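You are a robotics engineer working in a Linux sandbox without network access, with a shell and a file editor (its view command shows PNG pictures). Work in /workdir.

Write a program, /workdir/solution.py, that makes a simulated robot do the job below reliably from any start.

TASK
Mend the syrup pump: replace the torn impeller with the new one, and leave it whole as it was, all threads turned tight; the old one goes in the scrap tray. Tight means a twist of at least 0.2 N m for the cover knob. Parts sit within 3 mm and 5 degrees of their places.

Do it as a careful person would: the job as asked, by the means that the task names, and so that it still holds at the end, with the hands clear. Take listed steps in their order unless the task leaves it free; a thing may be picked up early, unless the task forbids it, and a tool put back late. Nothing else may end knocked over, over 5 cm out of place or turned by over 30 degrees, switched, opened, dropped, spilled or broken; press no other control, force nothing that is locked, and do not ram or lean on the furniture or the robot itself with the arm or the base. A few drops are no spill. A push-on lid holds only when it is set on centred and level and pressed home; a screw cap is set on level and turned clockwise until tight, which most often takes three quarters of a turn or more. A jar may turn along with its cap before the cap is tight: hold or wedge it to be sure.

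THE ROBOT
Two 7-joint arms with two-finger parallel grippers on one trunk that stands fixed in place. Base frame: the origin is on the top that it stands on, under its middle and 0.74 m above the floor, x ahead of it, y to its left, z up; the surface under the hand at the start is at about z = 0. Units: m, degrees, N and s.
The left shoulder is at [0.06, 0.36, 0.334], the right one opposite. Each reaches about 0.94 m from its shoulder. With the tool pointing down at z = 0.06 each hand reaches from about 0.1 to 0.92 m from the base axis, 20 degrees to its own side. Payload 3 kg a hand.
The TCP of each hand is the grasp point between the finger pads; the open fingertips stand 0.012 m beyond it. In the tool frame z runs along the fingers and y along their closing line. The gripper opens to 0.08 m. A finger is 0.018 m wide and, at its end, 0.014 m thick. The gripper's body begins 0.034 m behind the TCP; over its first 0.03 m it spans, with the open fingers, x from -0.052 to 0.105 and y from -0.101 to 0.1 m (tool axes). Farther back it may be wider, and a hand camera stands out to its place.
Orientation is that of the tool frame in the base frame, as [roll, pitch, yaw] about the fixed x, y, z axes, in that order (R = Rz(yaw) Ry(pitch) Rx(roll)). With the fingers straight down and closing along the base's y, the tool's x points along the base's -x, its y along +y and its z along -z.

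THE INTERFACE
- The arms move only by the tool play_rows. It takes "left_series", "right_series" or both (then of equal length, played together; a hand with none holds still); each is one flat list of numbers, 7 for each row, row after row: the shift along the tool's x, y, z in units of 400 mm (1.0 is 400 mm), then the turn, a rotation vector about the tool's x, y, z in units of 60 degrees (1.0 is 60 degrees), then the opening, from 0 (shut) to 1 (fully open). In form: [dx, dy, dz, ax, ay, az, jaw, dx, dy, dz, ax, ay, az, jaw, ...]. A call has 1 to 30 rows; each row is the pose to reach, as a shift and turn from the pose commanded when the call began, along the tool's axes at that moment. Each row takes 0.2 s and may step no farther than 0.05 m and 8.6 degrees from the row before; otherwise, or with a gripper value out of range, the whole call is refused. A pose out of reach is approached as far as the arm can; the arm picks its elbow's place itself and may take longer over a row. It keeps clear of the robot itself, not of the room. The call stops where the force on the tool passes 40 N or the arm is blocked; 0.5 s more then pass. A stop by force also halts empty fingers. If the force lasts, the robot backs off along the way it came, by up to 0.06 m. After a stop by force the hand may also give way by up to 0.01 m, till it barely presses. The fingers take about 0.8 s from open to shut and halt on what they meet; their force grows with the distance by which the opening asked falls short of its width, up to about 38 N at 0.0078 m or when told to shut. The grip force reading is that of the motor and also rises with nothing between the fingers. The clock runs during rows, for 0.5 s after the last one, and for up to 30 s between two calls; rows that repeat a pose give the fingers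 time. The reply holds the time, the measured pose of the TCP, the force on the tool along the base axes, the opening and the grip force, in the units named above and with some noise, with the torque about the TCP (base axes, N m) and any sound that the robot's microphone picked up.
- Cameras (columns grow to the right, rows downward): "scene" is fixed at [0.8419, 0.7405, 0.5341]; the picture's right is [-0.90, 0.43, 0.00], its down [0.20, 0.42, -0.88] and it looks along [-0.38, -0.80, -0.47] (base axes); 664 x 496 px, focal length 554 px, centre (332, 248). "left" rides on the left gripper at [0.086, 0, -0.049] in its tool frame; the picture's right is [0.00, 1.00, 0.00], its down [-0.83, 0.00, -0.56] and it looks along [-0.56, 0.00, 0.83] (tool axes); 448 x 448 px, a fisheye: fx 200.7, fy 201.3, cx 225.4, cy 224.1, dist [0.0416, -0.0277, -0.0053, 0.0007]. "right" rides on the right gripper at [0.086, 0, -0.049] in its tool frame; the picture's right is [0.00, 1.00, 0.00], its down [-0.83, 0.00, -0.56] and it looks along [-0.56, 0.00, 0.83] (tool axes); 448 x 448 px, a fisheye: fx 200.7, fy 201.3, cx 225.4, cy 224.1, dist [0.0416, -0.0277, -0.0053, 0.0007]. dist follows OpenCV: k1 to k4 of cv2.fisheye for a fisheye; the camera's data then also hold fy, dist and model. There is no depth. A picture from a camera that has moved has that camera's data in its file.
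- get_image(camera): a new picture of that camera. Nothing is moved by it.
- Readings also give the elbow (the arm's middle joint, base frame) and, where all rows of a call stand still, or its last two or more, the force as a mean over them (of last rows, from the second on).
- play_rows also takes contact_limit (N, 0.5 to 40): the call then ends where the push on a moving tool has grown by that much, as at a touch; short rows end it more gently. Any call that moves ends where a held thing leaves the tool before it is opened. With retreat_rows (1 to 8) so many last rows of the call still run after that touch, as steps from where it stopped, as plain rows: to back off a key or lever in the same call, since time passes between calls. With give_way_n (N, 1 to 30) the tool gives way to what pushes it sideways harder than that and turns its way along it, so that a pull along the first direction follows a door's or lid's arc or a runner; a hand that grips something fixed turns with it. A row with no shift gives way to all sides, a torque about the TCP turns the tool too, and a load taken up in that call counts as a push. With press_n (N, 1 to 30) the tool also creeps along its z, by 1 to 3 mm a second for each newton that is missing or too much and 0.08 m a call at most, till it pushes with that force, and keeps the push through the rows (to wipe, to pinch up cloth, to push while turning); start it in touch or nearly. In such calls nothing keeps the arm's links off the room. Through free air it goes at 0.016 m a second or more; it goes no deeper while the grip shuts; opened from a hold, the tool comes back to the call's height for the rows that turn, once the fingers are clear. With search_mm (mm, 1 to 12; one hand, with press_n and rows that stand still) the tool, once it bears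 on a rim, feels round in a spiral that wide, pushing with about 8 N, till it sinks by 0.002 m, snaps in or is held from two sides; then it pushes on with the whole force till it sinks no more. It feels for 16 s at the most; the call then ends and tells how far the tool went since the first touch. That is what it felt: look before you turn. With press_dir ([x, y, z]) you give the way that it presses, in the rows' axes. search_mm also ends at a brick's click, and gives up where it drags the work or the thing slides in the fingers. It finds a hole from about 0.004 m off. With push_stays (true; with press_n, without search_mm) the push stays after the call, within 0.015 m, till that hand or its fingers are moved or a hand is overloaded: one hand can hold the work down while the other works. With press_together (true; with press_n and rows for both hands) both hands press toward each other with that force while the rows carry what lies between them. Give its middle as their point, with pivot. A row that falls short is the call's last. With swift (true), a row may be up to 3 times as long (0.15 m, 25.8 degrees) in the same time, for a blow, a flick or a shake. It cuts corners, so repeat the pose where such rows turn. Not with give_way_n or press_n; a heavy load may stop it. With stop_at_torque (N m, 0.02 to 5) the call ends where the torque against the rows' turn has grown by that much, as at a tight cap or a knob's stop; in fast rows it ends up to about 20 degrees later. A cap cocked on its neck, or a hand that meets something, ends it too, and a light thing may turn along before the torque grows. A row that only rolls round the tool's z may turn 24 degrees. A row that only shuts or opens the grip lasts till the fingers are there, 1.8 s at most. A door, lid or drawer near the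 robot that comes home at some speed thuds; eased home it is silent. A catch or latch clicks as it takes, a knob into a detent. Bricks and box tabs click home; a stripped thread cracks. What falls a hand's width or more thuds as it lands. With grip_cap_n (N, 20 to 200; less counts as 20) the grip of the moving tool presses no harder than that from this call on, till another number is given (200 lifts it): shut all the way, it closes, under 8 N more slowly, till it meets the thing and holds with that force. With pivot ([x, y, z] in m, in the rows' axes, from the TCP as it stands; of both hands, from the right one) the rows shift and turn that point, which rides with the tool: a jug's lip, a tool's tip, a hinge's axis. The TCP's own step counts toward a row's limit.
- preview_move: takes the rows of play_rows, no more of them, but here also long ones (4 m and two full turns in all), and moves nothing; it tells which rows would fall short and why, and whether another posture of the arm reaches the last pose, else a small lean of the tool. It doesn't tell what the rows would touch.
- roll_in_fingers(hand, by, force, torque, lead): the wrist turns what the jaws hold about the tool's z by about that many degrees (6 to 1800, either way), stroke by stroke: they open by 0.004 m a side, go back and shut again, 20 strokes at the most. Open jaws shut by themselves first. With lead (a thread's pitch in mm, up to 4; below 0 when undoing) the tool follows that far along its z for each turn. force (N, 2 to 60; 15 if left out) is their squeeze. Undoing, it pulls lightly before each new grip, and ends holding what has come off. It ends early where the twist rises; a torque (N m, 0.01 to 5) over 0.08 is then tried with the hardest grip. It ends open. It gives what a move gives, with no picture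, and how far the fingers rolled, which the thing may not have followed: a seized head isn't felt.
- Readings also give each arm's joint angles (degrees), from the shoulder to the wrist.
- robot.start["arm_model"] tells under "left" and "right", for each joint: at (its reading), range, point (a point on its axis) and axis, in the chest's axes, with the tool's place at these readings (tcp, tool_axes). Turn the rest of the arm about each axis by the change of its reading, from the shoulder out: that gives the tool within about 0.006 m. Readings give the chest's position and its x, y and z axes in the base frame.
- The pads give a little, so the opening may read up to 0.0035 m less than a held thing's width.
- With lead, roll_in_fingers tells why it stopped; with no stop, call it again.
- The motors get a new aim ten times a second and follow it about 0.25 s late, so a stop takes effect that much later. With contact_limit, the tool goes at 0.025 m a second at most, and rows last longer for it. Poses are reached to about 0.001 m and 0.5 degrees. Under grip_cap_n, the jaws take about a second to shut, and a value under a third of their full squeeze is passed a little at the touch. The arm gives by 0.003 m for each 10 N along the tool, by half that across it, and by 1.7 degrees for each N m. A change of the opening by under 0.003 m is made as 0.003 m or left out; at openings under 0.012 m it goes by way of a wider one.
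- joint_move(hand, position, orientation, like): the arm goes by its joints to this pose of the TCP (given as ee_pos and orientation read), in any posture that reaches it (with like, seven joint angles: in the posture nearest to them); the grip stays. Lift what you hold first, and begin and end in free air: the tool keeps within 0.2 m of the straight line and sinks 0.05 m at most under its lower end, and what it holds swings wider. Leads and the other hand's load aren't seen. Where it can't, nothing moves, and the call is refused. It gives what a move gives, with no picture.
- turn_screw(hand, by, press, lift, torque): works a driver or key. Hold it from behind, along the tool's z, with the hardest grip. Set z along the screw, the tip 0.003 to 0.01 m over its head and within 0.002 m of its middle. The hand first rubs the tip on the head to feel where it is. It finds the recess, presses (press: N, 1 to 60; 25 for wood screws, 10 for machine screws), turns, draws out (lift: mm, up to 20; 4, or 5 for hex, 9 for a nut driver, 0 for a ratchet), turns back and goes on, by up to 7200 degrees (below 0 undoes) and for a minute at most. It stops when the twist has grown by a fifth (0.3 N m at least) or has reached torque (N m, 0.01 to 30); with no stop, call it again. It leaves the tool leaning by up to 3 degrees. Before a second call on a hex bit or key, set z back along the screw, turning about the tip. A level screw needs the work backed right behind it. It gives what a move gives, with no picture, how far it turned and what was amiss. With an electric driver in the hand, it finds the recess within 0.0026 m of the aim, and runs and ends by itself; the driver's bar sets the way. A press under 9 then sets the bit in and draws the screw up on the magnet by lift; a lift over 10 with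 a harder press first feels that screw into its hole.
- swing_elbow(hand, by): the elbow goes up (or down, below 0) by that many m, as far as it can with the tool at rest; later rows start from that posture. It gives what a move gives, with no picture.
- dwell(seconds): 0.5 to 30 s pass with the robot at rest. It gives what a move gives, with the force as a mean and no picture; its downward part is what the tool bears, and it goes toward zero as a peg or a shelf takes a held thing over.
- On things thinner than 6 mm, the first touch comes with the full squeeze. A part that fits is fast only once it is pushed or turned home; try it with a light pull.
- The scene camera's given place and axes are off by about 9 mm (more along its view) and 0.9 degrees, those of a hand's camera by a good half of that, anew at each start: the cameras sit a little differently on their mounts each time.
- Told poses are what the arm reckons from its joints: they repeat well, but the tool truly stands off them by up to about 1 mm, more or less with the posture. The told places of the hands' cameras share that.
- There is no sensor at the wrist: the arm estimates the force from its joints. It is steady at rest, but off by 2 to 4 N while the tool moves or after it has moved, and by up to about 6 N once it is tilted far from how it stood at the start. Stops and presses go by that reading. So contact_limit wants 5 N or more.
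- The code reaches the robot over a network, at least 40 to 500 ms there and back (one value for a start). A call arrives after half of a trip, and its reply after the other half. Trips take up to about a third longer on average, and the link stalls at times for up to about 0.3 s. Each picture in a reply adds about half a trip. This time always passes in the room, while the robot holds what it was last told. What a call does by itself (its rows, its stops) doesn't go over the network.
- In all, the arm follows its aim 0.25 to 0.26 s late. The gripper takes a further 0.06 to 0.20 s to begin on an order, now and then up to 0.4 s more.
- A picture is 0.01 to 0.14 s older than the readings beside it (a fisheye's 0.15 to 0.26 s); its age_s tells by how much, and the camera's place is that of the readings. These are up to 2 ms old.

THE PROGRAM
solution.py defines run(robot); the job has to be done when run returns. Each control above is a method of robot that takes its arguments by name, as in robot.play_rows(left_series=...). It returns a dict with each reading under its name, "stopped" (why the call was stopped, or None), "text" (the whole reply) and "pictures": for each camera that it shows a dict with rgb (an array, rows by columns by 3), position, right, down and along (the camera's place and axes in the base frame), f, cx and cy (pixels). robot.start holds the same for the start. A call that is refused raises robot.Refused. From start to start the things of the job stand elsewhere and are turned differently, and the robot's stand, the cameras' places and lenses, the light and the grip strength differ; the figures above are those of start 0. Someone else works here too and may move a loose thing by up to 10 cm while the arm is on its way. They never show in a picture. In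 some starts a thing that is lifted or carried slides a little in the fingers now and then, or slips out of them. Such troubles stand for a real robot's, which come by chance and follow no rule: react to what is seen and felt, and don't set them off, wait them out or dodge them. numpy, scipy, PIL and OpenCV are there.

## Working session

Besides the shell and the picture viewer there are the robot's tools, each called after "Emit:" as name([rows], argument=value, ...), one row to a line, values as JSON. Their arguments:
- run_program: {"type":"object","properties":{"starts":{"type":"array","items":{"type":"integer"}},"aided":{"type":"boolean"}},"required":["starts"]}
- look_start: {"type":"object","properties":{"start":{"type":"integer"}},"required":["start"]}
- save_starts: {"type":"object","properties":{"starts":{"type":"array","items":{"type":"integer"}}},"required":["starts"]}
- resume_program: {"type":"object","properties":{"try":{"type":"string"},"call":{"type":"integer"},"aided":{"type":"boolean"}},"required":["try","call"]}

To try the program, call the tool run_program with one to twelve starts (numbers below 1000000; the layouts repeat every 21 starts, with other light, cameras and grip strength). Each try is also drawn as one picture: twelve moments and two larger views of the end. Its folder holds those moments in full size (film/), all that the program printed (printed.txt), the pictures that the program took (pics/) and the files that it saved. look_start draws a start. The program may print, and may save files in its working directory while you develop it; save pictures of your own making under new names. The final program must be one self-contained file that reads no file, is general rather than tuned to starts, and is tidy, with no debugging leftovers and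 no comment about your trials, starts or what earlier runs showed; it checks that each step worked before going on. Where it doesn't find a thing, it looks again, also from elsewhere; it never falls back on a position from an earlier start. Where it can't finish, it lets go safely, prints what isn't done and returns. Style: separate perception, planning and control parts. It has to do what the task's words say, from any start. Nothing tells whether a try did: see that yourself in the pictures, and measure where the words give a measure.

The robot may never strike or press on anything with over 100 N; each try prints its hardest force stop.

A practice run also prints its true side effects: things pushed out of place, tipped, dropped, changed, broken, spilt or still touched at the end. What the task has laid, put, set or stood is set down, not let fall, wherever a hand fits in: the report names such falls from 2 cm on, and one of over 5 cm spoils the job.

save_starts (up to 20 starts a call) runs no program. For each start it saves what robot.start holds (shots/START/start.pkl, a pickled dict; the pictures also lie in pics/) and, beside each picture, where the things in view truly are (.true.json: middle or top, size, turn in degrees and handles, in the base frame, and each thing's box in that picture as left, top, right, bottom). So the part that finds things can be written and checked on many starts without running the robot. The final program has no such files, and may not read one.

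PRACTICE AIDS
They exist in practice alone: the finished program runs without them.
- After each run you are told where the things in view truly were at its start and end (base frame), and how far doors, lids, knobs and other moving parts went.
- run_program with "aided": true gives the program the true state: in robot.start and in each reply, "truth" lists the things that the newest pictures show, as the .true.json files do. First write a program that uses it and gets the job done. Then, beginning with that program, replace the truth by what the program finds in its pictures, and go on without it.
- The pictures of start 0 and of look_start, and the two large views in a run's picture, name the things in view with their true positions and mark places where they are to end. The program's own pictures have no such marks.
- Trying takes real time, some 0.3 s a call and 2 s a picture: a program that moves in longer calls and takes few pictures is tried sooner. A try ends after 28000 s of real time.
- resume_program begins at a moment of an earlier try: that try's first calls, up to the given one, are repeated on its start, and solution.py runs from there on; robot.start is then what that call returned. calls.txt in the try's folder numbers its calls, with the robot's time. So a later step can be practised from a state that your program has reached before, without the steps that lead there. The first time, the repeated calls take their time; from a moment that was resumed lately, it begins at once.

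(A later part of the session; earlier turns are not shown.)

```bash
cd /workdir; ls runs; for d in runs/01[1-8]*; do echo $d $(stat -c %y $d/r0.pkl); grep -v '^    left joints allow[^|]*$' $d/printed.txt | sed 's/ T \[[^]]*\]//' | cut -c1-200 | tail -n +5 | paste -sd' ' | sed 's/carry t [0-9.]*/\n/g; s/F \[[^]]*\]//g; s/stop None//g; s/\[[-0-9., ]*\] \[[-0-9., ]*\]  w/w/g; s/  */ /g' | paste -sd'|'; done; head -4 runs/011*/printed.txt runs/012*/printed.txt
```

```text
003_start0
004_start0
005_start0
006_start0
007_start0
008_start0
009_start0
010_start0
011_start1
011_start13
011_start14
011_start16
011_start2
011_start5
011_start6
011_start8
runs/011_start1 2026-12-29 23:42:46.737193916 +0000
 [0.398, 0.136, 0.026] 39.0 0 shut t 42.7 w 0.0164 35.1 | w 0.0163 34.9 [0.398, 0.136, 0.066] 39.0 0 | w 0.0164 35.0 [0.397, 0.137, 0.177] 39.0 0 | w 0.0164 34.3 [0.525, 0.02, 0.176] 39.0 0 | w 0.0164 35.8 [0.525, 0.17, 0.176] 39.0 0 | w 0.0163 35.3 [0.525, 0.17, 0.046] 39.0 0
runs/011_start13 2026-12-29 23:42:46.247450456 +0000
 [0.391, 0.191, 0.026] -67.0 0 shut t 52.7 w 0.0157 45.3 | w 0.0155 44.7 [0.391, 0.19, 0.067] -59.0 1 | w 0.0158 44.9 [0.391, 0.191, 0.176] -60.0 0 | w 0.0157 45.1 [0.525, 0.02, 0.176] -60.0 1 | w 0.0156 44.8 [0.525, 0.169, 0.176] -60.0 2 | w 0.0156 45.3 [0.525, 0.17, 0.046] -60.0 1
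runs/011_start14 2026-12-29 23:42:29.164963058 +0000
 [0.476, 0.18, 0.026] 157.0 0 shut t 46.4 w 0.0156 43.1 | w 0.0156 42.4 [0.476, 0.18, 0.066] 157.0 0 | w 0.0153 42.7 [0.475, 0.18, 0.176] 157.0 0 | w 0.0153 42.6 [0.525, 0.02, 0.176] 157.0 0 | w 0.0156 43.0 [0.525, 0.17, 0.175] 157.0 0 | w 0.0156 43.0 [0.525, 0.17, 0.045] 157.0 0
runs/011_start16 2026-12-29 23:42:46.860801885 +0000
 [0.571, 0.119, 0.026] -78.0 0 shut t 47.5 w 0.0131 49.1 | w 0.013 49.3 [0.571, 0.119, 0.065] -77.0 0 | w 0.0133 49.6 [0.57, 0.119, 0.175] -76.0 0 | w 0.0133 49.2 [0.524, -0.03, 0.175] -76.0 0 | w 0.0133 49.4 [0.524, 0.12, 0.175] -76.0 0 | w 0.0133 49.4 [0.525, 0.12, 0.045] -76.0 0
runs/011_start2 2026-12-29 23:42:46.013262848 +0000
 [0.409, 0.25, 0.026] 173.0 0 shut t 40.7 w 0.0124 41.8 | w 0.0124 41.4 [0.409, 0.251, 0.066] 180.0 0 | w 0.012 41.8 [0.409, 0.25, 0.176] 180.0 0 | w 0.0124 42.2 [0.525, 0.021, 0.176] 180.0 0 | w 0.0124 41.9 [0.525, 0.171, 0.176] 180.0 0 | w 0.0124 42.4 [0.525, 0.171, 0.046] 180.0 0
runs/011_start5 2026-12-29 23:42:29.589590031 +0000
 [0.561, 0.172, 0.026] -45.0 0 shut t 42.6 w 0.0162 49.5 | w 0.0162 48.7 [0.56, 0.172, 0.066] -45.0 0 | w 0.016 48.8 [0.56, 0.172, 0.176] -45.0 0 | w 0.016 49.3 [0.525, 0.02, 0.176] -46.0 0 | w 0.0163 49.1 [0.525, 0.17, 0.175] -46.0 0 | w 0.0162 49.4 [0.525, 0.169, 0.046] -46.0 0
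runs/011_start6 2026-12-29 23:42:29.054122848 +0000
 [0.426, 0.162, 0.026] -69.0 0 shut t 44.3 w 0.0152 46.2 | w 0.0156 46.5 [0.426, 0.162, 0.065] -60.0 0 | w 0.0152 46.4 [0.426, 0.162, 0.176] -60.0 0 | w 0.0152 46.2 [0.524, 0.02, 0.176] -60.0 0 | w 0.0156 46.2 [0.525, 0.17, 0.176] -60.0 1 | w 0.0152 45.7 [0.525, 0.17, 0.045] -60.0 1
runs/011_start8 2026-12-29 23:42:29.779949967 +0000
 [0.373, 0.042, 0.026] 19.0 0 [0.373, 0.042, 0.026] 19.0 0 shut t 53.0 w 0.0149 44.1 | w 0.0149 43.7 left joints allow a turn about the tool's z of: [210.0, -210.0] | stops so far: 1, the hardest at 63 N [0.37, 0.044, 0.061] 18.0 1 | w 0.0149 43.4 left joints allow a turn about the tool's z of: [160.0, -200.0] | stops so far: 1, the hardest at 63 N [0.373, 0.04, 0.176] 17.0 1 | w 0.0149 43.9 left joints allow a turn about the tool's z of: [200.0, -160.0] | stops so far: 1, the hardest at 63 N [0.476, -0.031, 0.175] 17.0 1 | w 0.0149 44.2 left joints allow a turn about the tool's z of: [150.0, -170.0] | stops so far: 1, the hardest at 63 N [0.476, 0.119, 0.175] 17.0 1 | w 0.0149 43.6 left joints allow a turn about the tool's z of: [190.0, -220.0] | stops so far: 1, the hardest at 63 N [0.474, 0.119, 0.045] 16.0 1
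==> runs/011_start1/printed.txt <==
m t 8.7 [0.5247, 0.02, 0.1702] [-180.0, 0.2, -90.0] F [1.0, 0.2, -0.7] T [-0.04, 0.12, -0.06] w 0.0439 0.0 stop None
hold t 10.3 [0.5247, 0.0201, 0.1701] [-180.0, 0.2, -90.1] F [1.1, 0.2, -0.5] T [-0.05, 0.12, -0.06] w 0.0439 0.1 stop None
corr t 11.1 [0.5257, 0.0201, 0.1701] [179.9, -0.3, -90.1] F [0.9, 0.4, -0.4] T [-0.1, 0.1, -0.03] w 0.0439 0.0 stop None
corr t 11.9 [0.5246, 0.0197, 0.1698] [180.0, 0.2, -89.6] F [0.7, 0.1, -0.7] T [-0.01, 0.07, -0.01] w 0.0439 0.1 stop None

==> runs/011_start13/printed.txt <==
m t 10.3 [0.5252, 0.0201, 0.1696] [180.0, -0.1, -89.9] F [-1.3, 0.8, -1.5] T [-0.08, -0.15, 0.04] w 0.044 0.0 stop None
hold t 12.6 [0.5252, 0.0201, 0.1695] [180.0, -0.1, -90.0] F [-1.4, 0.8, -1.5] T [-0.08, -0.17, 0.04] w 0.044 0.1 stop None
corr t 13.7 [0.5254, 0.02, 0.1707] [180.0, -0.1, -90.0] F [-1.1, 0.4, -1.3] T [-0.05, -0.14, 0.05] w 0.044 0.0 stop None
corr t 14.7 [0.5247, 0.0195, 0.1699] [180.0, -0.1, -90.0] F [-1.2, 0.1, -0.7] T [0.0, -0.15, -0.01] w 0.044 0.1 stop None

==> runs/011_start14/printed.txt <==
m t 9.0 [0.5253, 0.0202, 0.17] [-179.9, -0.1, -89.9] F [-0.3, 1.2, 1.1] T [-0.19, 0.09, -0.18] w 0.0439 0.0 stop None
hold t 10.8 [0.5252, 0.0202, 0.1699] [-179.9, -0.1, -90.0] F [-0.3, 1.2, 1.1] T [-0.18, 0.08, -0.17] w 0.0439 0.1 stop None
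corr t 11.8 [0.5252, 0.0202, 0.1698] [-179.9, -0.1, -90.0] F [-0.2, 1.2, 1.1] T [-0.18, 0.1, -0.17] w 0.0439 0.0 stop None
corr t 12.7 [0.5246, 0.0193, 0.17] [179.7, 0.2, -90.0] F [-0.7, 1.2, 0.8] T [-0.14, 0.04, -0.15] w 0.0439 0.2 stop None

==> runs/011_start16/printed.txt <==
m t 10.2 [0.5255, -0.0302, 0.1701] [-180.0, 0.0, -90.0] F [1.3, -0.9, -0.3] T [-0.08, 0.28, -0.04] w 0.0439 0.0 stop None
hold t 12.1 [0.5254, -0.0301, 0.17] [-180.0, 0.0, -90.1] F [1.3, -0.9, -0.4] T [-0.07, 0.29, -0.02] w 0.0439 0.2 stop None
corr t 13.1 [0.5244, -0.0295, 0.1699] [-180.0, 0.0, -90.1] F [1.9, -1.3, -0.2] T [-0.01, 0.25, 0.02] w 0.0439 0.1 stop None
corr t 14.1 [0.5252, -0.0304, 0.17] [-180.0, 0.0, -90.1] F [1.7, -1.3, -0.1] T [0.05, 0.27, 0.04] w 0.0439 0.0 stop None

==> runs/011_start2/printed.txt <==
m t 8.1 [0.5248, 0.0201, 0.1703] [179.9, -0.2, -89.9] F [0.4, -1.4, -1.8] T [0.28, -0.01, -0.01] w 0.044 0.0 stop None
hold t 9.5 [0.5247, 0.0201, 0.1701] [179.8, -0.2, -90.0] F [0.4, -1.4, -1.7] T [0.27, -0.03, -0.01] w 0.044 0.1 stop None
corr t 10.3 [0.5246, 0.0199, 0.17] [-179.7, 0.0, -90.0] F [0.0, -0.4, -0.9] T [0.19, -0.02, 0.17] w 0.044 0.2 stop None
corr t 11.1 [0.5257, 0.0204, 0.1699] [-180.0, 0.5, -90.0] F [-0.7, -1.3, 0.3] T [0.12, -0.02, -0.01] w 0.044 0.1 stop None

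==> runs/011_start5/printed.txt <==
m t 8.5 [0.5246, 0.02, 0.1703] [179.9, -0.1, -90.0] F [2.0, 0.2, -0.6] T [-0.06, 0.2, 0.1] w 0.044 0.0 stop None
hold t 10.1 [0.5246, 0.0201, 0.1703] [179.9, -0.1, -90.0] F [2.1, 0.2, -0.4] T [-0.05, 0.2, 0.09] w 0.044 0.1 stop None
corr t 11.0 [0.5253, 0.0194, 0.1692] [179.9, -0.1, -90.0] F [3.0, 0.8, -0.4] T [-0.11, 0.23, 0.04] w 0.044 0.0 stop None
corr t 11.8 [0.5248, 0.0209, 0.1702] [-179.8, 0.4, -90.0] F [0.8, 3.0, -2.5] T [-0.28, 0.04, 0.03] w 0.044 0.1 stop None

==> runs/011_start6/printed.txt <==
m t 8.6 [0.5247, 0.0204, 0.1702] [-180.0, -0.1, -89.8] F [-0.3, -0.7, -0.6] T [-0.05, -0.14, 0.12] w 0.044 0.1 stop None
hold t 10.4 [0.5247, 0.0204, 0.1701] [-180.0, -0.1, -89.9] F [-0.3, -0.7, -0.7] T [-0.03, -0.13, 0.13] w 0.044 0.0 stop None
corr t 11.3 [0.5247, 0.0204, 0.1701] [-180.0, -0.1, -89.9] F [-0.3, -0.7, -0.6] T [-0.04, -0.14, 0.11] w 0.044 0.0 stop None
corr t 12.2 [0.5255, 0.02, 0.1701] [-180.0, -0.1, -89.9] F [-0.2, -0.7, -0.8] T [-0.11, -0.16, 0.05] w 0.044 0.1 stop None

==> runs/011_start8/printed.txt <==
m t 10.0 [0.4745, -0.0302, 0.1701] [179.9, 0.2, -89.9] F [0.9, 1.6, 0.8] T [0.07, -0.04, -0.03] w 0.0439 0.0 stop None
hold t 12.1 [0.4745, -0.0302, 0.17] [179.8, 0.2, -89.9] F [0.9, 1.7, 0.9] T [0.08, -0.04, -0.01] w 0.0439 0.0 stop None
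corr t 13.1 [0.4758, -0.0297, 0.1699] [-179.7, 0.0, -89.9] F [0.5, 0.7, 0.5] T [0.08, -0.07, -0.05] w 0.0439 0.0 stop None
corr t 14.1 [0.4744, -0.0302, 0.1699] [179.7, -0.2, -90.4] F [0.8, 0.1, 0.3] T [0.27, -0.03, -0.07] w 0.0439 0.1 stop Nonehead: cannot open 'runs/012*/printed.txt' for reading: No such file or directory
```

```bash
cd /workdir
mkdir -p src; cat > src/a_geom.py <<'E'
# ---------------------------------------------------------------------------
# Geometry
# ---------------------------------------------------------------------------

UP = np.array([0.0, 0.0, 1.0])


def frame(position=(0, 0, 0), rotation=None):
    """A 4 x 4 pose from a position and a rotation matrix."""
    pose = np.eye(4)
    pose[:3, 3] = position
    if rotation is not None:
        pose[:3, :3] = rotation
    return pose


def turn(axis, degrees):
    return Rotation.from_euler(axis, degrees, degrees=True).as_matrix()


def upright(x, y, z, yaw=0.0):
    return frame((x, y, z), turn("z", yaw))


def nudge(step):
    """A pose from a shift (m) and a rotation vector (degrees)."""
    return frame(step[:3], cv2.Rodrigues(np.radians(np.asarray(step[3:6], float)))[0])


def inverse(pose):
    return frame(-pose[:3, :3].T @ pose[:3, 3], pose[:3, :3].T)


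def apply(pose, points):
    return np.asarray(points, float) @ pose[:3, :3].T + pose[:3, 3]


def shifted(pose, shift):
    """The pose moved along the base's axes."""
    return frame(shift) @ pose


def raised(pose, height):
    return shifted(pose, (0, 0, height))


def unit(vectors):
    return vectors / np.maximum(np.linalg.norm(vectors, axis=-1, keepdims=True), 1e-12)


def wrap(angle, period=360.0):
    return (angle + period / 2) % period - period / 2


def heading(pose):
    return math.degrees(math.atan2(pose[1, 0], pose[0, 0]))


def lean(pose):
    """The angle between a pose's z axis and the vertical."""
    return math.degrees(math.acos(np.clip(pose[2, 2], -1, 1)))


def gap(a, b):
    """The level distance between two poses."""
    return float(np.linalg.norm(a[:2, 3] - b[:2, 3]))


def ring(radius, centre=(0, 0), sides=24, phase=0.0):
    angles = np.radians(phase) + np.arange(sides) * 2 * np.pi / sides
    return np.c_[np.cos(angles), np.sin(angles)] * radius + centre


def oblong(length, width, corner=0.0):
    """The outline of a rectangle with rounded corners."""
    corners = [(i * (length / 2 - corner), j * (width / 2 - corner)) for i in (-1, 1) for j in (-1, 1)]
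    return np.vstack([ring(corner, c, 16) for c in corners]) if corner else np.array(corners)


def loft(*layers):
    """The points of (outline, height) layers."""
    return np.vstack([np.c_[outline, np.full(len(outline), z)] for outline, z in layers])


def prism(outline, low, high):
    return loft((outline, low), (outline, high))


def block(xs, ys, zs):
    return np.array([(x, y, z) for x in xs for y in ys for z in zs], float)


class Solid:
    """The convex hull of some points. A mark has edges but hides nothing; a bulk only hides."""

    def __init__(self, points, colour, role="body"):
        self.hull = ConvexHull(points)
        self.corners = self.hull.points[self.hull.vertices]
        self.planes = np.unique(self.hull.equations.round(7), axis=0)
        self.colour, self.role = colour, role
        self.centre = self.corners.mean(0)
        self.radius = np.linalg.norm(self.corners - self.centre, axis=1).max()

    def edges(self, spacing):
        """Rows of point, direction, both faces' normals and the length that the point stands for."""
        hull, rows = self.hull, []
        for i, neighbours in enumerate(hull.neighbors):
            for j in neighbours[neighbours > i]:
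                first, second = hull.equations[i, :3], hull.equations[j, :3]
                if first @ second < 0.9999:
                    a, b = hull.points[np.intersect1d(hull.simplices[i], hull.simplices[j])]
                    length = np.linalg.norm(b - a)
                    count = max(1, round(length / spacing))
                    rows += [np.r_[a + (b - a) * (k + 0.5) / count, (b - a) / length, first, second, length / count]
                             for k in range(count)]
        return np.array(rows)

    def entry(self, origin, rays):
        """How far each unit ray runs before it enters."""
        result = np.full(len(rays), np.inf)
        offset = self.centre - origin
        near = offset @ offset - (rays @ offset) ** 2 < self.radius ** 2
        if near.any():
            slope = rays[near] @ self.planes[:, :3].T
            slope[slope == 0] = 1e-12
            run = -(self.planes[:, :3] @ origin + self.planes[:, 3]) / slope
            enter = np.where(slope < 0, run, -np.inf).max(1)
            leave = np.where(slope > 0, run, np.inf).min(1)
            result[near] = np.where((enter < leave) & (enter > 0), enter, np.inf)
        return result

    def distance(self, points):
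        """A lower bound of each point's distance; negative inside."""
        return (points @ self.planes[:, :3].T + self.planes[:, 3]).max(1)


class Shape:
    """A rigid thing made of convex solids, with sample points along its edges."""

    def __init__(self, solids, spacing=0.002):
        self.solids = solids
        self.bodies = [s for s in solids if s.role != "mark"]
        rows = []
        for solid in solids:
            if solid.role != "bulk":
                edges = solid.edges(spacing)
                rows.append(edges[edges[:, 2] > solid.centre[2]] if solid.role == "mark" else edges)
        rows = np.vstack(rows) if rows else np.zeros((0, 13))
        self.points, self.tangents, self.first, self.second = (rows[:, k:k + 3] for k in (0, 3, 6, 9))
        self.lengths = rows[:, 12]
        self.sharp = (self.first * self.second).sum(1) < 0.6
        self.corners = np.vstack([s.corners for s in self.bodies])

    def outline(self, eye):
        """Indices of the edge points that face an eye."""
        sight = eye - self.points
        first, second = (self.first * sight).sum(1) > 0, (self.second * sight).sum(1) > 0
        return np.flatnonzero((first != second) | (self.sharp & first))

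    def distance(self, points):
        return np.min([s.distance(points) for s in self.bodies], axis=0)
E
cat > src/head.py <<'E'
import math

import cv2
import numpy as np
from scipy.spatial import ConvexHull
from scipy.spatial.transform import Rotation

E
cat > src/c_view.py <<'E'
class View:
    """One picture of a hand's fisheye camera."""

    def __init__(self, picture, tool, opening, mount):
        self.image = cv2.GaussianBlur(picture["rgb"].astype(np.float32), (0, 0), 0.6)
        self.told = frame(picture["position"], Rotation.from_matrix(
            np.c_[picture["right"], picture["down"], picture["along"]]).as_matrix())
        self.tool, self.opening, self.mount = tool, opening, mount
        self.focal = np.array([picture["f"], picture.get("fy", picture["f"])])
        self.centre = np.array([picture["cx"], picture["cy"]]) + PIXEL_ORIGIN
        self.lens = np.r_[np.asarray(picture["dist"])[::-1], 1.0]
        self.maps = {}

    @property
    def camera(self):
        return self.told @ self.mount

    def pixels(self, points):
        """The pixels of points given in the camera's frame."""
        radius = np.maximum(np.hypot(points[..., 0], points[..., 1]), 1e-9)
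        angle = np.minimum(np.arctan2(radius, points[..., 2]), 1.35)
        scale = angle * np.polyval(self.lens, angle ** 2) / radius
        return points[..., :2] * scale[..., None] * self.focal + self.centre

    def rays(self, pixels):
        """Unit rays through pixels, in the camera's frame."""
        flat = (np.asarray(pixels, float) - self.centre) / self.focal
        radius = np.maximum(np.linalg.norm(flat, axis=-1), 1e-9)
        angles = np.linspace(0, 1.35, 200)
        angle = np.interp(radius, angles * np.polyval(self.lens, angles ** 2), angles)
        return np.concatenate([flat * (np.sin(angle) / radius)[..., None], np.cos(angle)[..., None]], axis=-1)

    def project(self, points):
        return self.pixels(apply(inverse(self.camera), points))

    def inside(self, pixels, margin=8):
        return np.linalg.norm(pixels - self.centre, axis=-1) < min(self.image.shape[:2]) / 2 - margin
E
cat > dev.py <<'E'
import pickle,glob,os,sys,time
import numpy as np,cv2
PIXEL_ORIGIN=-0.5
for f in ['head','a_geom','c_view']: exec(open(f'/workdir/src/{f}.py').read())
def load(f,mount=None,opening=0.08):
    d=pickle.load(open(f,'rb')); v=View(d['pic'],frame(d['p'],d['R']),opening,np.eye(4) if mount is None else mount); v.truth=d['truth']; v.raw=d['pic']['rgb']; v.name=f
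    return v
def ortho(v,c,z,half,res=0.00025,axes=None):
    n=int(2*half/res); g=(np.arange(n)+.5)*res-half
    U,V=np.meshgrid(g,g)
    if axes is None: pts=np.stack([c[0]+V,c[1]+U,np.full_like(U,z)],-1)
    else: pts=np.array([c[0],c[1],z])+U[...,None]*axes[0]+V[...,None]*axes[1]
    px=v.project(pts).astype(np.float32)
    im=cv2.remap(v.raw[:,:,::-1].copy(),px[...,0],px[...,1],cv2.INTER_CUBIC)
    for k in np.arange(-0.2,0.2001,0.01):
        i=int(round((k+half)/res-.5))
        if 0<=i<n:
            for j in np.arange(-0.2,0.2001,0.01):
                m=int(round((j+half)/res-.5))
                if 0<=m<n: cv2.circle(im,(i,m),2 if abs(k)<1e-6 or abs(j)<1e-6 else 1,(0,0,255),-1)
    return im
def tile(ims,cols,out):
    H=max(i.shape[0] for i in ims);W=max(i.shape[1] for i in ims)
    ims=[cv2.copyMakeBorder(i,0,H-i.shape[0],0,W-i.shape[1],0) for i in ims]
    while len(ims)%cols: ims.append(ims[0]*0)
    cv2.imwrite(out,np.vstack([np.hstack(ims[i:i+cols]) for i in range(0,len(ims),cols)]))
E
python3 - <<'E'
exec(open('/workdir/dev.py').read())
np.set_printoptions(precision=4,suppress=True,linewidth=150)
for f in ['runs/003_start0/a1.pkl','runs/003_start0/a3.pkl','runs/011_start1/r1.pkl','runs/011_start2/r3.pkl','runs/011_start2/l3.pkl','runs/011_start5/l2.pkl']:
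    v=load(f); M=inverse(v.tool)@v.told; print(M[:3,3],Rotation.from_matrix(M[:3,:3]).as_euler('xyz',degrees=True),v.focal,v.centre,v.lens)
v=load('runs/003_start0/a1.pkl'); print((inverse(v.tool)@v.told))
print(pickle.load(open('runs/003_start0/a1.pkl','rb'))['pic']['position'])
E
```

```text
[ 0.0857 -0.0001 -0.0495] [-34.1923   0.1316  89.9486] [200.7 201.3] [224.9 223.6] [ 0.0007 -0.0053 -0.0277  0.0416  1.    ]
[ 0.0859 -0.0004 -0.0497] [-34.3587  -0.012   90.02  ] [200.7 201.3] [224.9 223.6] [ 0.0007 -0.0053 -0.0277  0.0416  1.    ]
[ 0.0864 -0.0001 -0.0494] [-34.1697   0.2027  89.9842] [200.7 201.3] [224.9 223.6] [ 0.0007 -0.0053 -0.0277  0.0416  1.    ]
[ 0.0866 -0.0003 -0.0495] [-34.1001   0.0763  90.0267] [200.7 201.3] [224.9 223.6] [ 0.0007 -0.0053 -0.0277  0.0416  1.    ]
[ 0.0868 -0.0001 -0.0488] [-34.0936   0.0281  90.07  ] [200.7 201.3] [224.9 223.6] [ 0.0007 -0.0053 -0.0277  0.0416  1.    ]
[ 0.0853 -0.0002 -0.0489] [-34.2176   0.0973  89.9625] [200.7 201.3] [224.9 223.6] [ 0.0007 -0.0053 -0.0277  0.0416  1.    ]
[[ 0.0009 -0.8272 -0.562   0.0857]
 [ 1.     -0.0005  0.0024 -0.0001]
 [-0.0023 -0.562   0.8272 -0.0495]
 [ 0.      0.      0.      1.    ]]
[0.4401 0.0204 0.219 ]
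```

```bash
cd /workdir; python3 - <<'E'
exec(open('/workdir/dev.py').read())
np.set_printoptions(precision=2,suppress=True,linewidth=170)
for s in (1,2,5):
  for h in ('r','l'):
    out=[]
    for k in range(5):
        v=load(f'runs/011_start{s}/{h}{k}.pkl'); M=inverse(v.tool)@v.told; out.append(M[:3,3]*1000)
    print(s,h,*out, v.focal,v.centre)
E
```

```text
1 r [ 86.62  -0.21 -48.82] [ 86.39  -0.09 -49.45] [ 86.13   0.5  -49.5 ] [ 85.47   0.45 -49.7 ] [ 86.34   0.79 -49.44] [200.7 201.3] [224.9 223.6]
1 l [ 87.3    0.   -48.77] [ 86.62   0.4  -48.82] [ 86.03  -0.53 -48.7 ] [ 85.4   -0.13 -48.9 ] [ 86.14  -0.56 -48.79] [200.7 201.3] [224.9 223.6]
2 r [ 85.43  -0.   -49.6 ] [ 85.71   0.4  -49.91] [ 85.58  -0.66 -49.6 ] [ 86.6   -0.34 -49.5 ] [ 85.92  -0.88 -49.6 ] [200.7 201.3] [224.9 223.6]
2 l [ 85.09   0.19 -49.2 ] [ 85.21  -0.01 -49.13] [ 85.8    0.86 -48.9 ] [ 86.79  -0.1  -48.85] [ 85.99   0.59 -48.91] [200.7 201.3] [224.9 223.6]
5 r [ 85.98  -0.4  -49.64] [ 85.75  -0.11 -49.55] [ 86.59  -0.31 -49.25] [ 86.39   0.38 -49.45] [ 86.23  -0.03 -49.21] [200.7 201.3] [224.9 223.6]
5 l [ 85.74  -0.43 -48.77] [ 85.68  -0.5  -49.16] [ 85.29  -0.23 -48.85] [ 86.41   0.37 -48.65] [ 85.21   0.36 -48.71] [200.7 201.3] [224.9 223.6]
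```

```bash
cd /workdir; cat > src/d_fit.py <<'E'
def cast(bodies, rays):
    """The distance and colour of what each ray from the camera meets first."""
    depth, colour = np.full(len(rays), np.inf), np.zeros(len(rays), int)
    for shape, pose in bodies:
        eye, local = inverse(pose)[:3, 3], rays @ pose[:3, :3]
        for solid in shape.bodies:
            run = solid.entry(eye, local)
            nearer = run < depth
            depth[nearer], colour[nearer] = run[nearer], solid.colour
    return depth, colour


def sample(image, pixels):
    pixels = pixels.astype(np.float32)
    return cv2.remap(image, pixels[..., 0], pixels[..., 1], cv2.INTER_LINEAR, borderMode=cv2.BORDER_REPLICATE)


class Contour:
    """The edge points of one body that a view should show, and where the picture has them."""

    def __init__(self, view, bodies, index):
        shape, pose = bodies[index]
        chosen = shape.outline(inverse(pose)[:3, 3])
        points = apply(pose, shape.points[chosen])
        pixels = view.pixels(points)
        along = view.pixels(points + shape.tangents[chosen] @ pose[:3, :3].T * 1e-4) - pixels
        span = np.linalg.norm(along, axis=1) * 1e4 * shape.lengths[chosen]
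        reach = np.linalg.norm(points, axis=1)
        keep = view.inside(pixels) & view.clear(pixels)
        keep[keep] = cast(bodies, unit(points[keep]))[0] > reach[keep] - 0.0012
        self.view, self.bodies, self.index = view, bodies, index
        self.points, self.pixels = shape.points[chosen][keep], pixels[keep]
        self.normals = unit(along[keep])[:, ::-1] * (1, -1)
        self.weights = np.minimum(span[keep] / 3, 1.0)
        self.offsets, self.found = np.zeros(len(self.points)), np.zeros(len(self.points), bool)

    def profiles(self, image, steps):
        line = self.pixels[:, None] + self.normals[:, None] * steps[None, :, None]
        side = self.normals[:, None, ::-1] * (1, -1)
        return sum(sample(image, line + side * k) for k in (-1, 0, 1)) / 3

    def sides(self):
        return [cast(self.bodies, self.view.rays(self.pixels + self.normals * k))[1] for k in (-0.8, 0.8)]

    def select(self, keep):
        for name in ("points", "pixels", "normals", "weights", "offsets", "found"):
            setattr(self, name, getattr(self, name)[keep])

    def search(self, reach, colour=None):
        """Looks across each edge for a step: of any kind, or into the given colour."""
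        if colour and len(self.points):
            behind, ahead = self.sides()
            sign = (ahead == colour).astype(float) - (behind == colour)
            self.normals = self.normals * sign[:, None]
            self.select(sign != 0)
        if not len(self.points):
            return self
        steps = np.arange(-reach - 1, reach + 1.01, 0.5)
        if colour:
            values = self.profiles(self.view.likeness(colour), steps)
            strength, least = values[:, 2:] - values[:, :-2], 0.08
        else:
            values = self.profiles(self.view.image, steps)
            strength, least = np.linalg.norm(values[:, 2:] - values[:, :-2], axis=2), 4.0
        before, here, after = strength[:, :-2], strength[:, 1:-1], strength[:, 2:]
        peaks = (here >= before) & (here > after) & (here > least)
        score = np.where(peaks, np.sqrt(np.abs(here)) * np.exp(-(steps[2:-2] / reach) ** 2), 0)
        rows, best = np.arange(len(score)), score.argmax(1)
        before, here, after = before[rows, best], here[rows, best], after[rows, best]
        self.found = score[rows, best] > 0
        fraction = 0.25 * (before - after) / np.minimum(before - 2 * here + after, -1e-6)
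        self.offsets = np.where(self.found, steps[2:-2][best] + fraction, 0)
        return self

    def misses(self, pose):
        """How far each point lies from its edge in the picture, in pixels, with the body at that pose."""
        return ((self.view.pixels(apply(pose, self.points)) - self.pixels) * self.normals).sum(1) - self.offsets


def agreement(contours, within=0.9):
    """The share of the expected edges that the pictures show in place."""
    total = sum(c.weights.sum() for c in contours)
    return sum(c.weights[c.found & (np.abs(c.offsets) < within)].sum() for c in contours) / max(total, 8.0)


def align(arrange, spread, stages, guess=None):
    """Fits parameters so that the edges of shapes fall on those of the pictures.

    arrange(parameters) gives, for each view, (view, fitted bodies, hiding bodies) with poses in the
    camera's frame. spread is each parameter's prior deviation, stages are (reach in pixels, colours).
    """
    spread = np.asarray(spread, float)
    state = np.zeros(len(spread)) if guess is None else np.asarray(guess) / spread

    def look(reach, colours):
        return [(v, Contour(view, fitted + hiding, i).search(reach, colour))
                for v, (view, fitted, hiding) in enumerate(arrange(state * spread))
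                for i in range(len(fitted)) for colour in colours]

    def misses(contours, at):
        views = arrange(at * spread)
        return np.concatenate([c.misses(views[v][1][c.index][1]) for v, c in contours])

    for reach, colours in stages:
        contours = look(reach, colours)
        weights = np.concatenate([c.weights * c.found for _, c in contours])
        base = misses(contours, state)
        slope = np.stack([misses(contours, state + 0.01 * e) - base for e in np.eye(len(state))], 1) / 0.01
        step = np.zeros(len(state))
        for scale in np.geomspace(reach * 0.7, max(0.35, reach * 0.15), 5):
            trust = weights / (1 + ((base + slope @ step) / scale) ** 2) ** 2 / (2.5 * scale) ** 2
            step = np.linalg.solve(slope.T @ (slope * trust[:, None]) + np.eye(len(state)),
                                   -slope.T @ (trust * base) - state)
        state = state + step
    return state * spread, [c for _, c in look(2, (None,))]
E
cat >> src/c_view.py <<'E'

    def clear(self, pixels):
        """Which pixels the gripper's own body leaves free."""
        rays = self.rays(pixels) @ (inverse(self.tool) @ self.told)[:3, :3].T
        return rays[:, 2] > -0.27 * rays[:, 0]
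E
cat > src/b_parts.py <<'E'
GREY, TEAL, DARK, BLUE, RED = range(1, 6)
BOARD_TOP = 0.008
STUD_X = 0.046
FLANGE = np.vstack([ring(0.029, sides=48), ring(0.012, (STUD_X, 0)), ring(0.012, (-STUD_X, 0))])
def across(points): return points[:, [0, 2, 1]]
BOARD = Shape([Solid(prism(oblong(0.72, 0.33, 0.012), -0.008, 0), GREY)], 0.006)
PLATE = Shape([Solid(prism(FLANGE, 0, 0.008), GREY)]+[Solid(prism(ring(r,(x,0)), 0.0075, 0.008), GREY,'mark') for x,r in ((0,0.0105),(STUD_X,0.004),(-STUD_X,0.004))])
COVER = Shape([Solid(prism(FLANGE, 0, 0.008), GREY), Solid(prism(ring(0.016), 0.008, 0.026), GREY)])
E
cat > dev2.py <<'E'
exec(open('/workdir/dev.py').read())
for f in ['b_parts','d_fit']: exec(open(f'/workdir/src/{f}.py').read())
np.set_printoptions(precision=2,suppress=True,linewidth=170)
def draw(view,contours,crop=None,S=3):
    x0,y0,x1,y1=crop or (0,0,448,448)
    im=cv2.resize(view.raw[y0:y1,x0:x1,::-1].copy(),None,fx=S,fy=S,interpolation=cv2.INTER_CUBIC)
    for c in contours:
        if c.view is not view: continue
        for p,f,o in zip(c.pixels,c.found,c.offsets):
            q=((p-(x0,y0)+.5)*S-.5)
            cv2.circle(im,(int(q[0]*16),int(q[1]*16)),16,(0,255,0) if f and abs(o)<.9 else (0,0,255),-1,cv2.LINE_AA,4)
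    cv2.putText(im,view.name[5:-4],(4,14),0,0.5,(0,255,255),1)
    return im
E
cat > t1.py <<'E'
exec(open('/workdir/dev2.py').read())
B=upright(.535,.02,.008,90); C=upright(.525,.02,.1,90); W=upright(.525,.02,.092,90)
sets=[('003_start0/a%d'%k,[(BOARD,B),(COVER,C)]) for k in (0,1,2,3,4)]+[('003_start0/a5',[(BOARD,B)])]+[('006_start0/d%d'%k,[(BOARD,B),(COVER,C)]) for k in (0,1)]+[('006_start0/e%d'%k,[(BOARD,B),(PLATE,W)]) for k in (0,1,2)]+[('006_start0/e8',[(PLATE,upright(.53,-.18,.015,90)),(COVER,upright(.625,-.18,.015,90))])]
views=[load('runs/'+n+'.pkl') for n,_ in sets]
def arrange(x):
    return [(v,[(s,inverse(v.told@nudge(x))@T) for s,T in b],[]) for v,(_,b) in zip(views,sets)]
t=time.time()
x,cs=align(arrange,[.005]*3+[.6]*3,[(r,(None,)) for r in (12,12,10,8,6,4,3,2,2)])
print(x[:3]*1000,x[3:],agreement(cs),time.time()-t)
pickle.dump(x,open('m0r.pkl','wb'))
tile([draw(views[k],cs,(60,30,400,370),2) for k in (1,3,9)],3,'v/a.png')
E
python3 t1.py
```

```text
[ 4.1  -3.77 -4.32] [ 0.15  0.17 -0.17] 0.6282150997166532 0.3311328887939453
```

View /workdir/v/a.png

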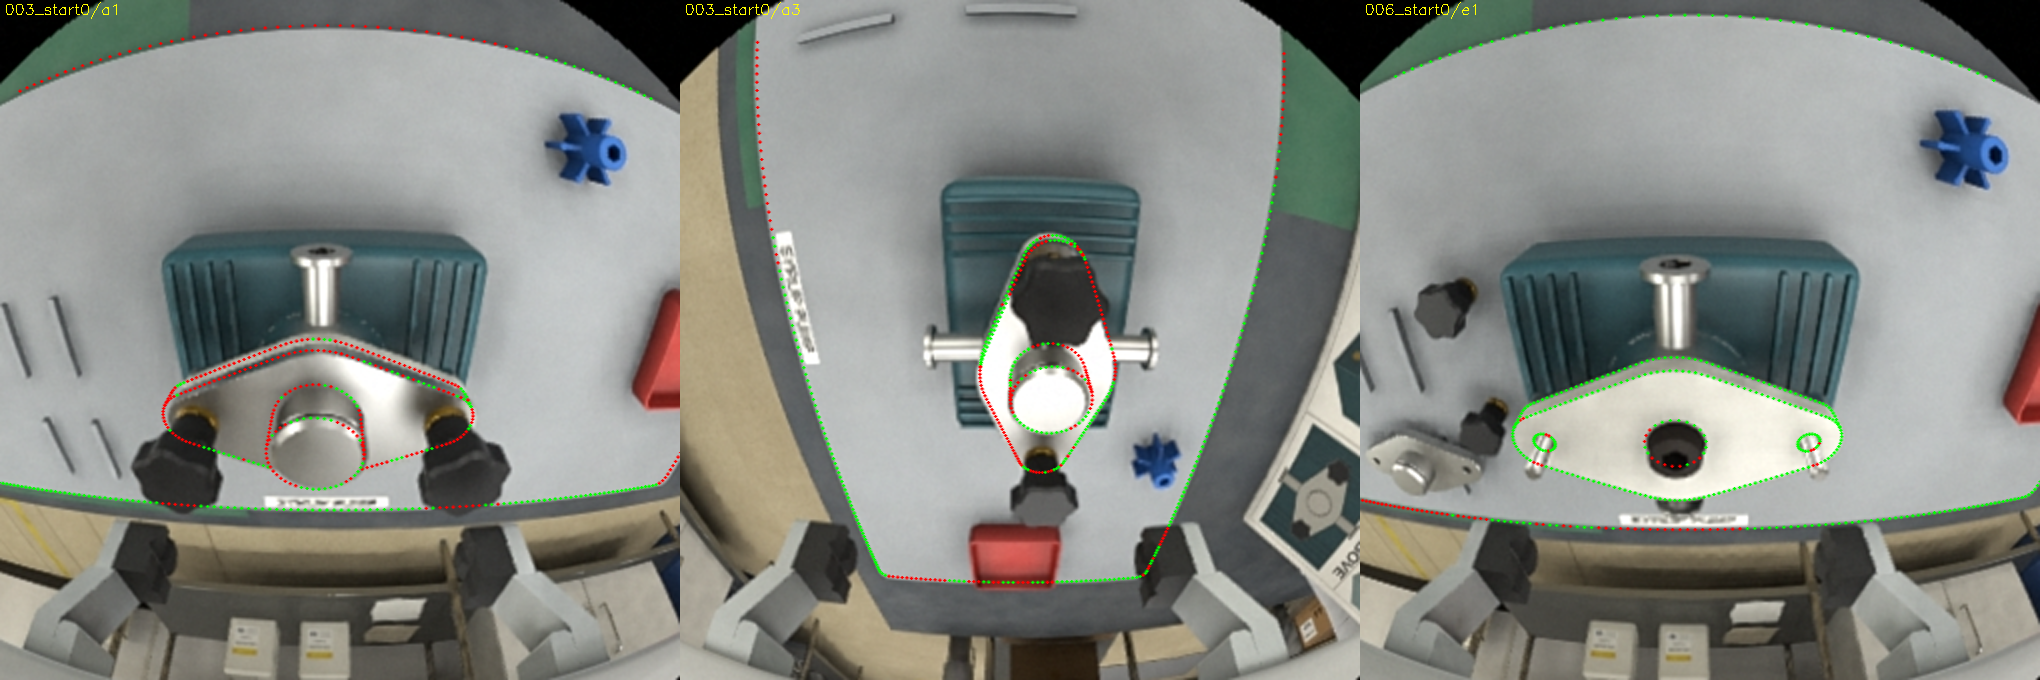

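```bash
cd /workdir; cat > t1.py <<'E'
exec(open('/workdir/dev2.py').read())
B=upright(.535,.02,.008,90); C=upright(.525,.02,.1,90); W=upright(.525,.02,.092,90)
sets=[('003_start0/a%d'%k,[(BOARD,B),(COVER,C)]) for k in (0,1,2,3,4)]+[('006_start0/d%d'%k,[(BOARD,B),(COVER,C)]) for k in (0,1)]+[('006_start0/e%d'%k,[(BOARD,B),(PLATE,W)]) for k in (0,1,2)]+[('006_start0/e8',[(PLATE,upright(.53,-.18,.015,90)),(COVER,upright(.625,-.18,.015,90))])]
views=[load('runs/'+n+'.pkl') for n,_ in sets]
def arrange(x):
    return [(v,[(s,inverse(shifted(v.told,x[6+3*k:9+3*k])@nudge(x))@T) for s,T in b],[]) for k,(v,(_,b)) in enumerate(zip(views,sets))]
x,cs=align(arrange,[.005]*3+[.6]*3+[.0007]*3*len(views),[(r,(None,)) for r in (4,3,2,2,2)],np.r_[pickle.load(open('m0r.pkl','rb'))[:6],np.zeros(3*len(views))])
print(x[:3]*1000,x[3:6],agreement(cs))
for k,v in enumerate(views): print(v.name[-6:-4],x[6+3*k:9+3*k]*1000,(apply(v.tool,[.086,0,-.049])-v.told[:3,3])*1000,agreement([c for c in cs if c.view is v]))
pickle.dump(x[:6],open('m0r.pkl','wb'))
M=nudge(x)
f2=load('runs/006_start0/f2.pkl',M); f1=load('runs/006_start0/f1.pkl',M); f0=load('runs/006_start0/f0.pkl',M); a6=load('runs/003_start0/a5.pkl',M)
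tile([ortho(f2,(.525,.02),.092,.08),ortho(f2,(.525,.02),.056,.08),ortho(a6,(.575,-.18),.015,.08)],3,'v/a.png')
E
python3 t1.py
```

```text
[ 4.46 -4.88 -4.6 ] [-0.    0.05 -0.17] 0.7919539769923388
a0 [ 0.45 -1.03  0.96] [-0.8  -0.26 -0.2 ] 0.8644066572378392
a1 [-0.89 -1.34  0.35] [-0.3   0.09 -0.5 ] 0.7306337238383145
a2 [ 0.51 -0.51 -0.65] [-0.63 -0.1   0.35] 0.6227816396480218
a3 [-0.96 -0.35 -0.8 ] [-0.42 -0.09 -0.75] 0.7338009838948444
a4 [-0.87 -0.06 -0.77] [-0.47 -0.17 -0.5 ] 0.8098340863618395
d0 [-0.2  -0.61  0.01] [-0.16 -0.24 -0.25] 0.8304877221870768
d1 [0.65 0.08 0.59] [-0.01 -0.15  0.05] 0.7896517595523568
e0 [-0.75 -0.94 -0.49] [-0.53 -0.13 -0.4 ] 0.8215067876056402
e1 [ 0.52 -0.22  0.5 ] [-0.11 -0.24  0.15] 0.9292800004993266
e2 [-0.65 -0.06 -1.06] [-0.32 -0.21 -0.35] 0.811225968109787
e8 [0.34 0.39 1.05] [-0.62 -0.31 -0.15] 0.8163394658929476
```

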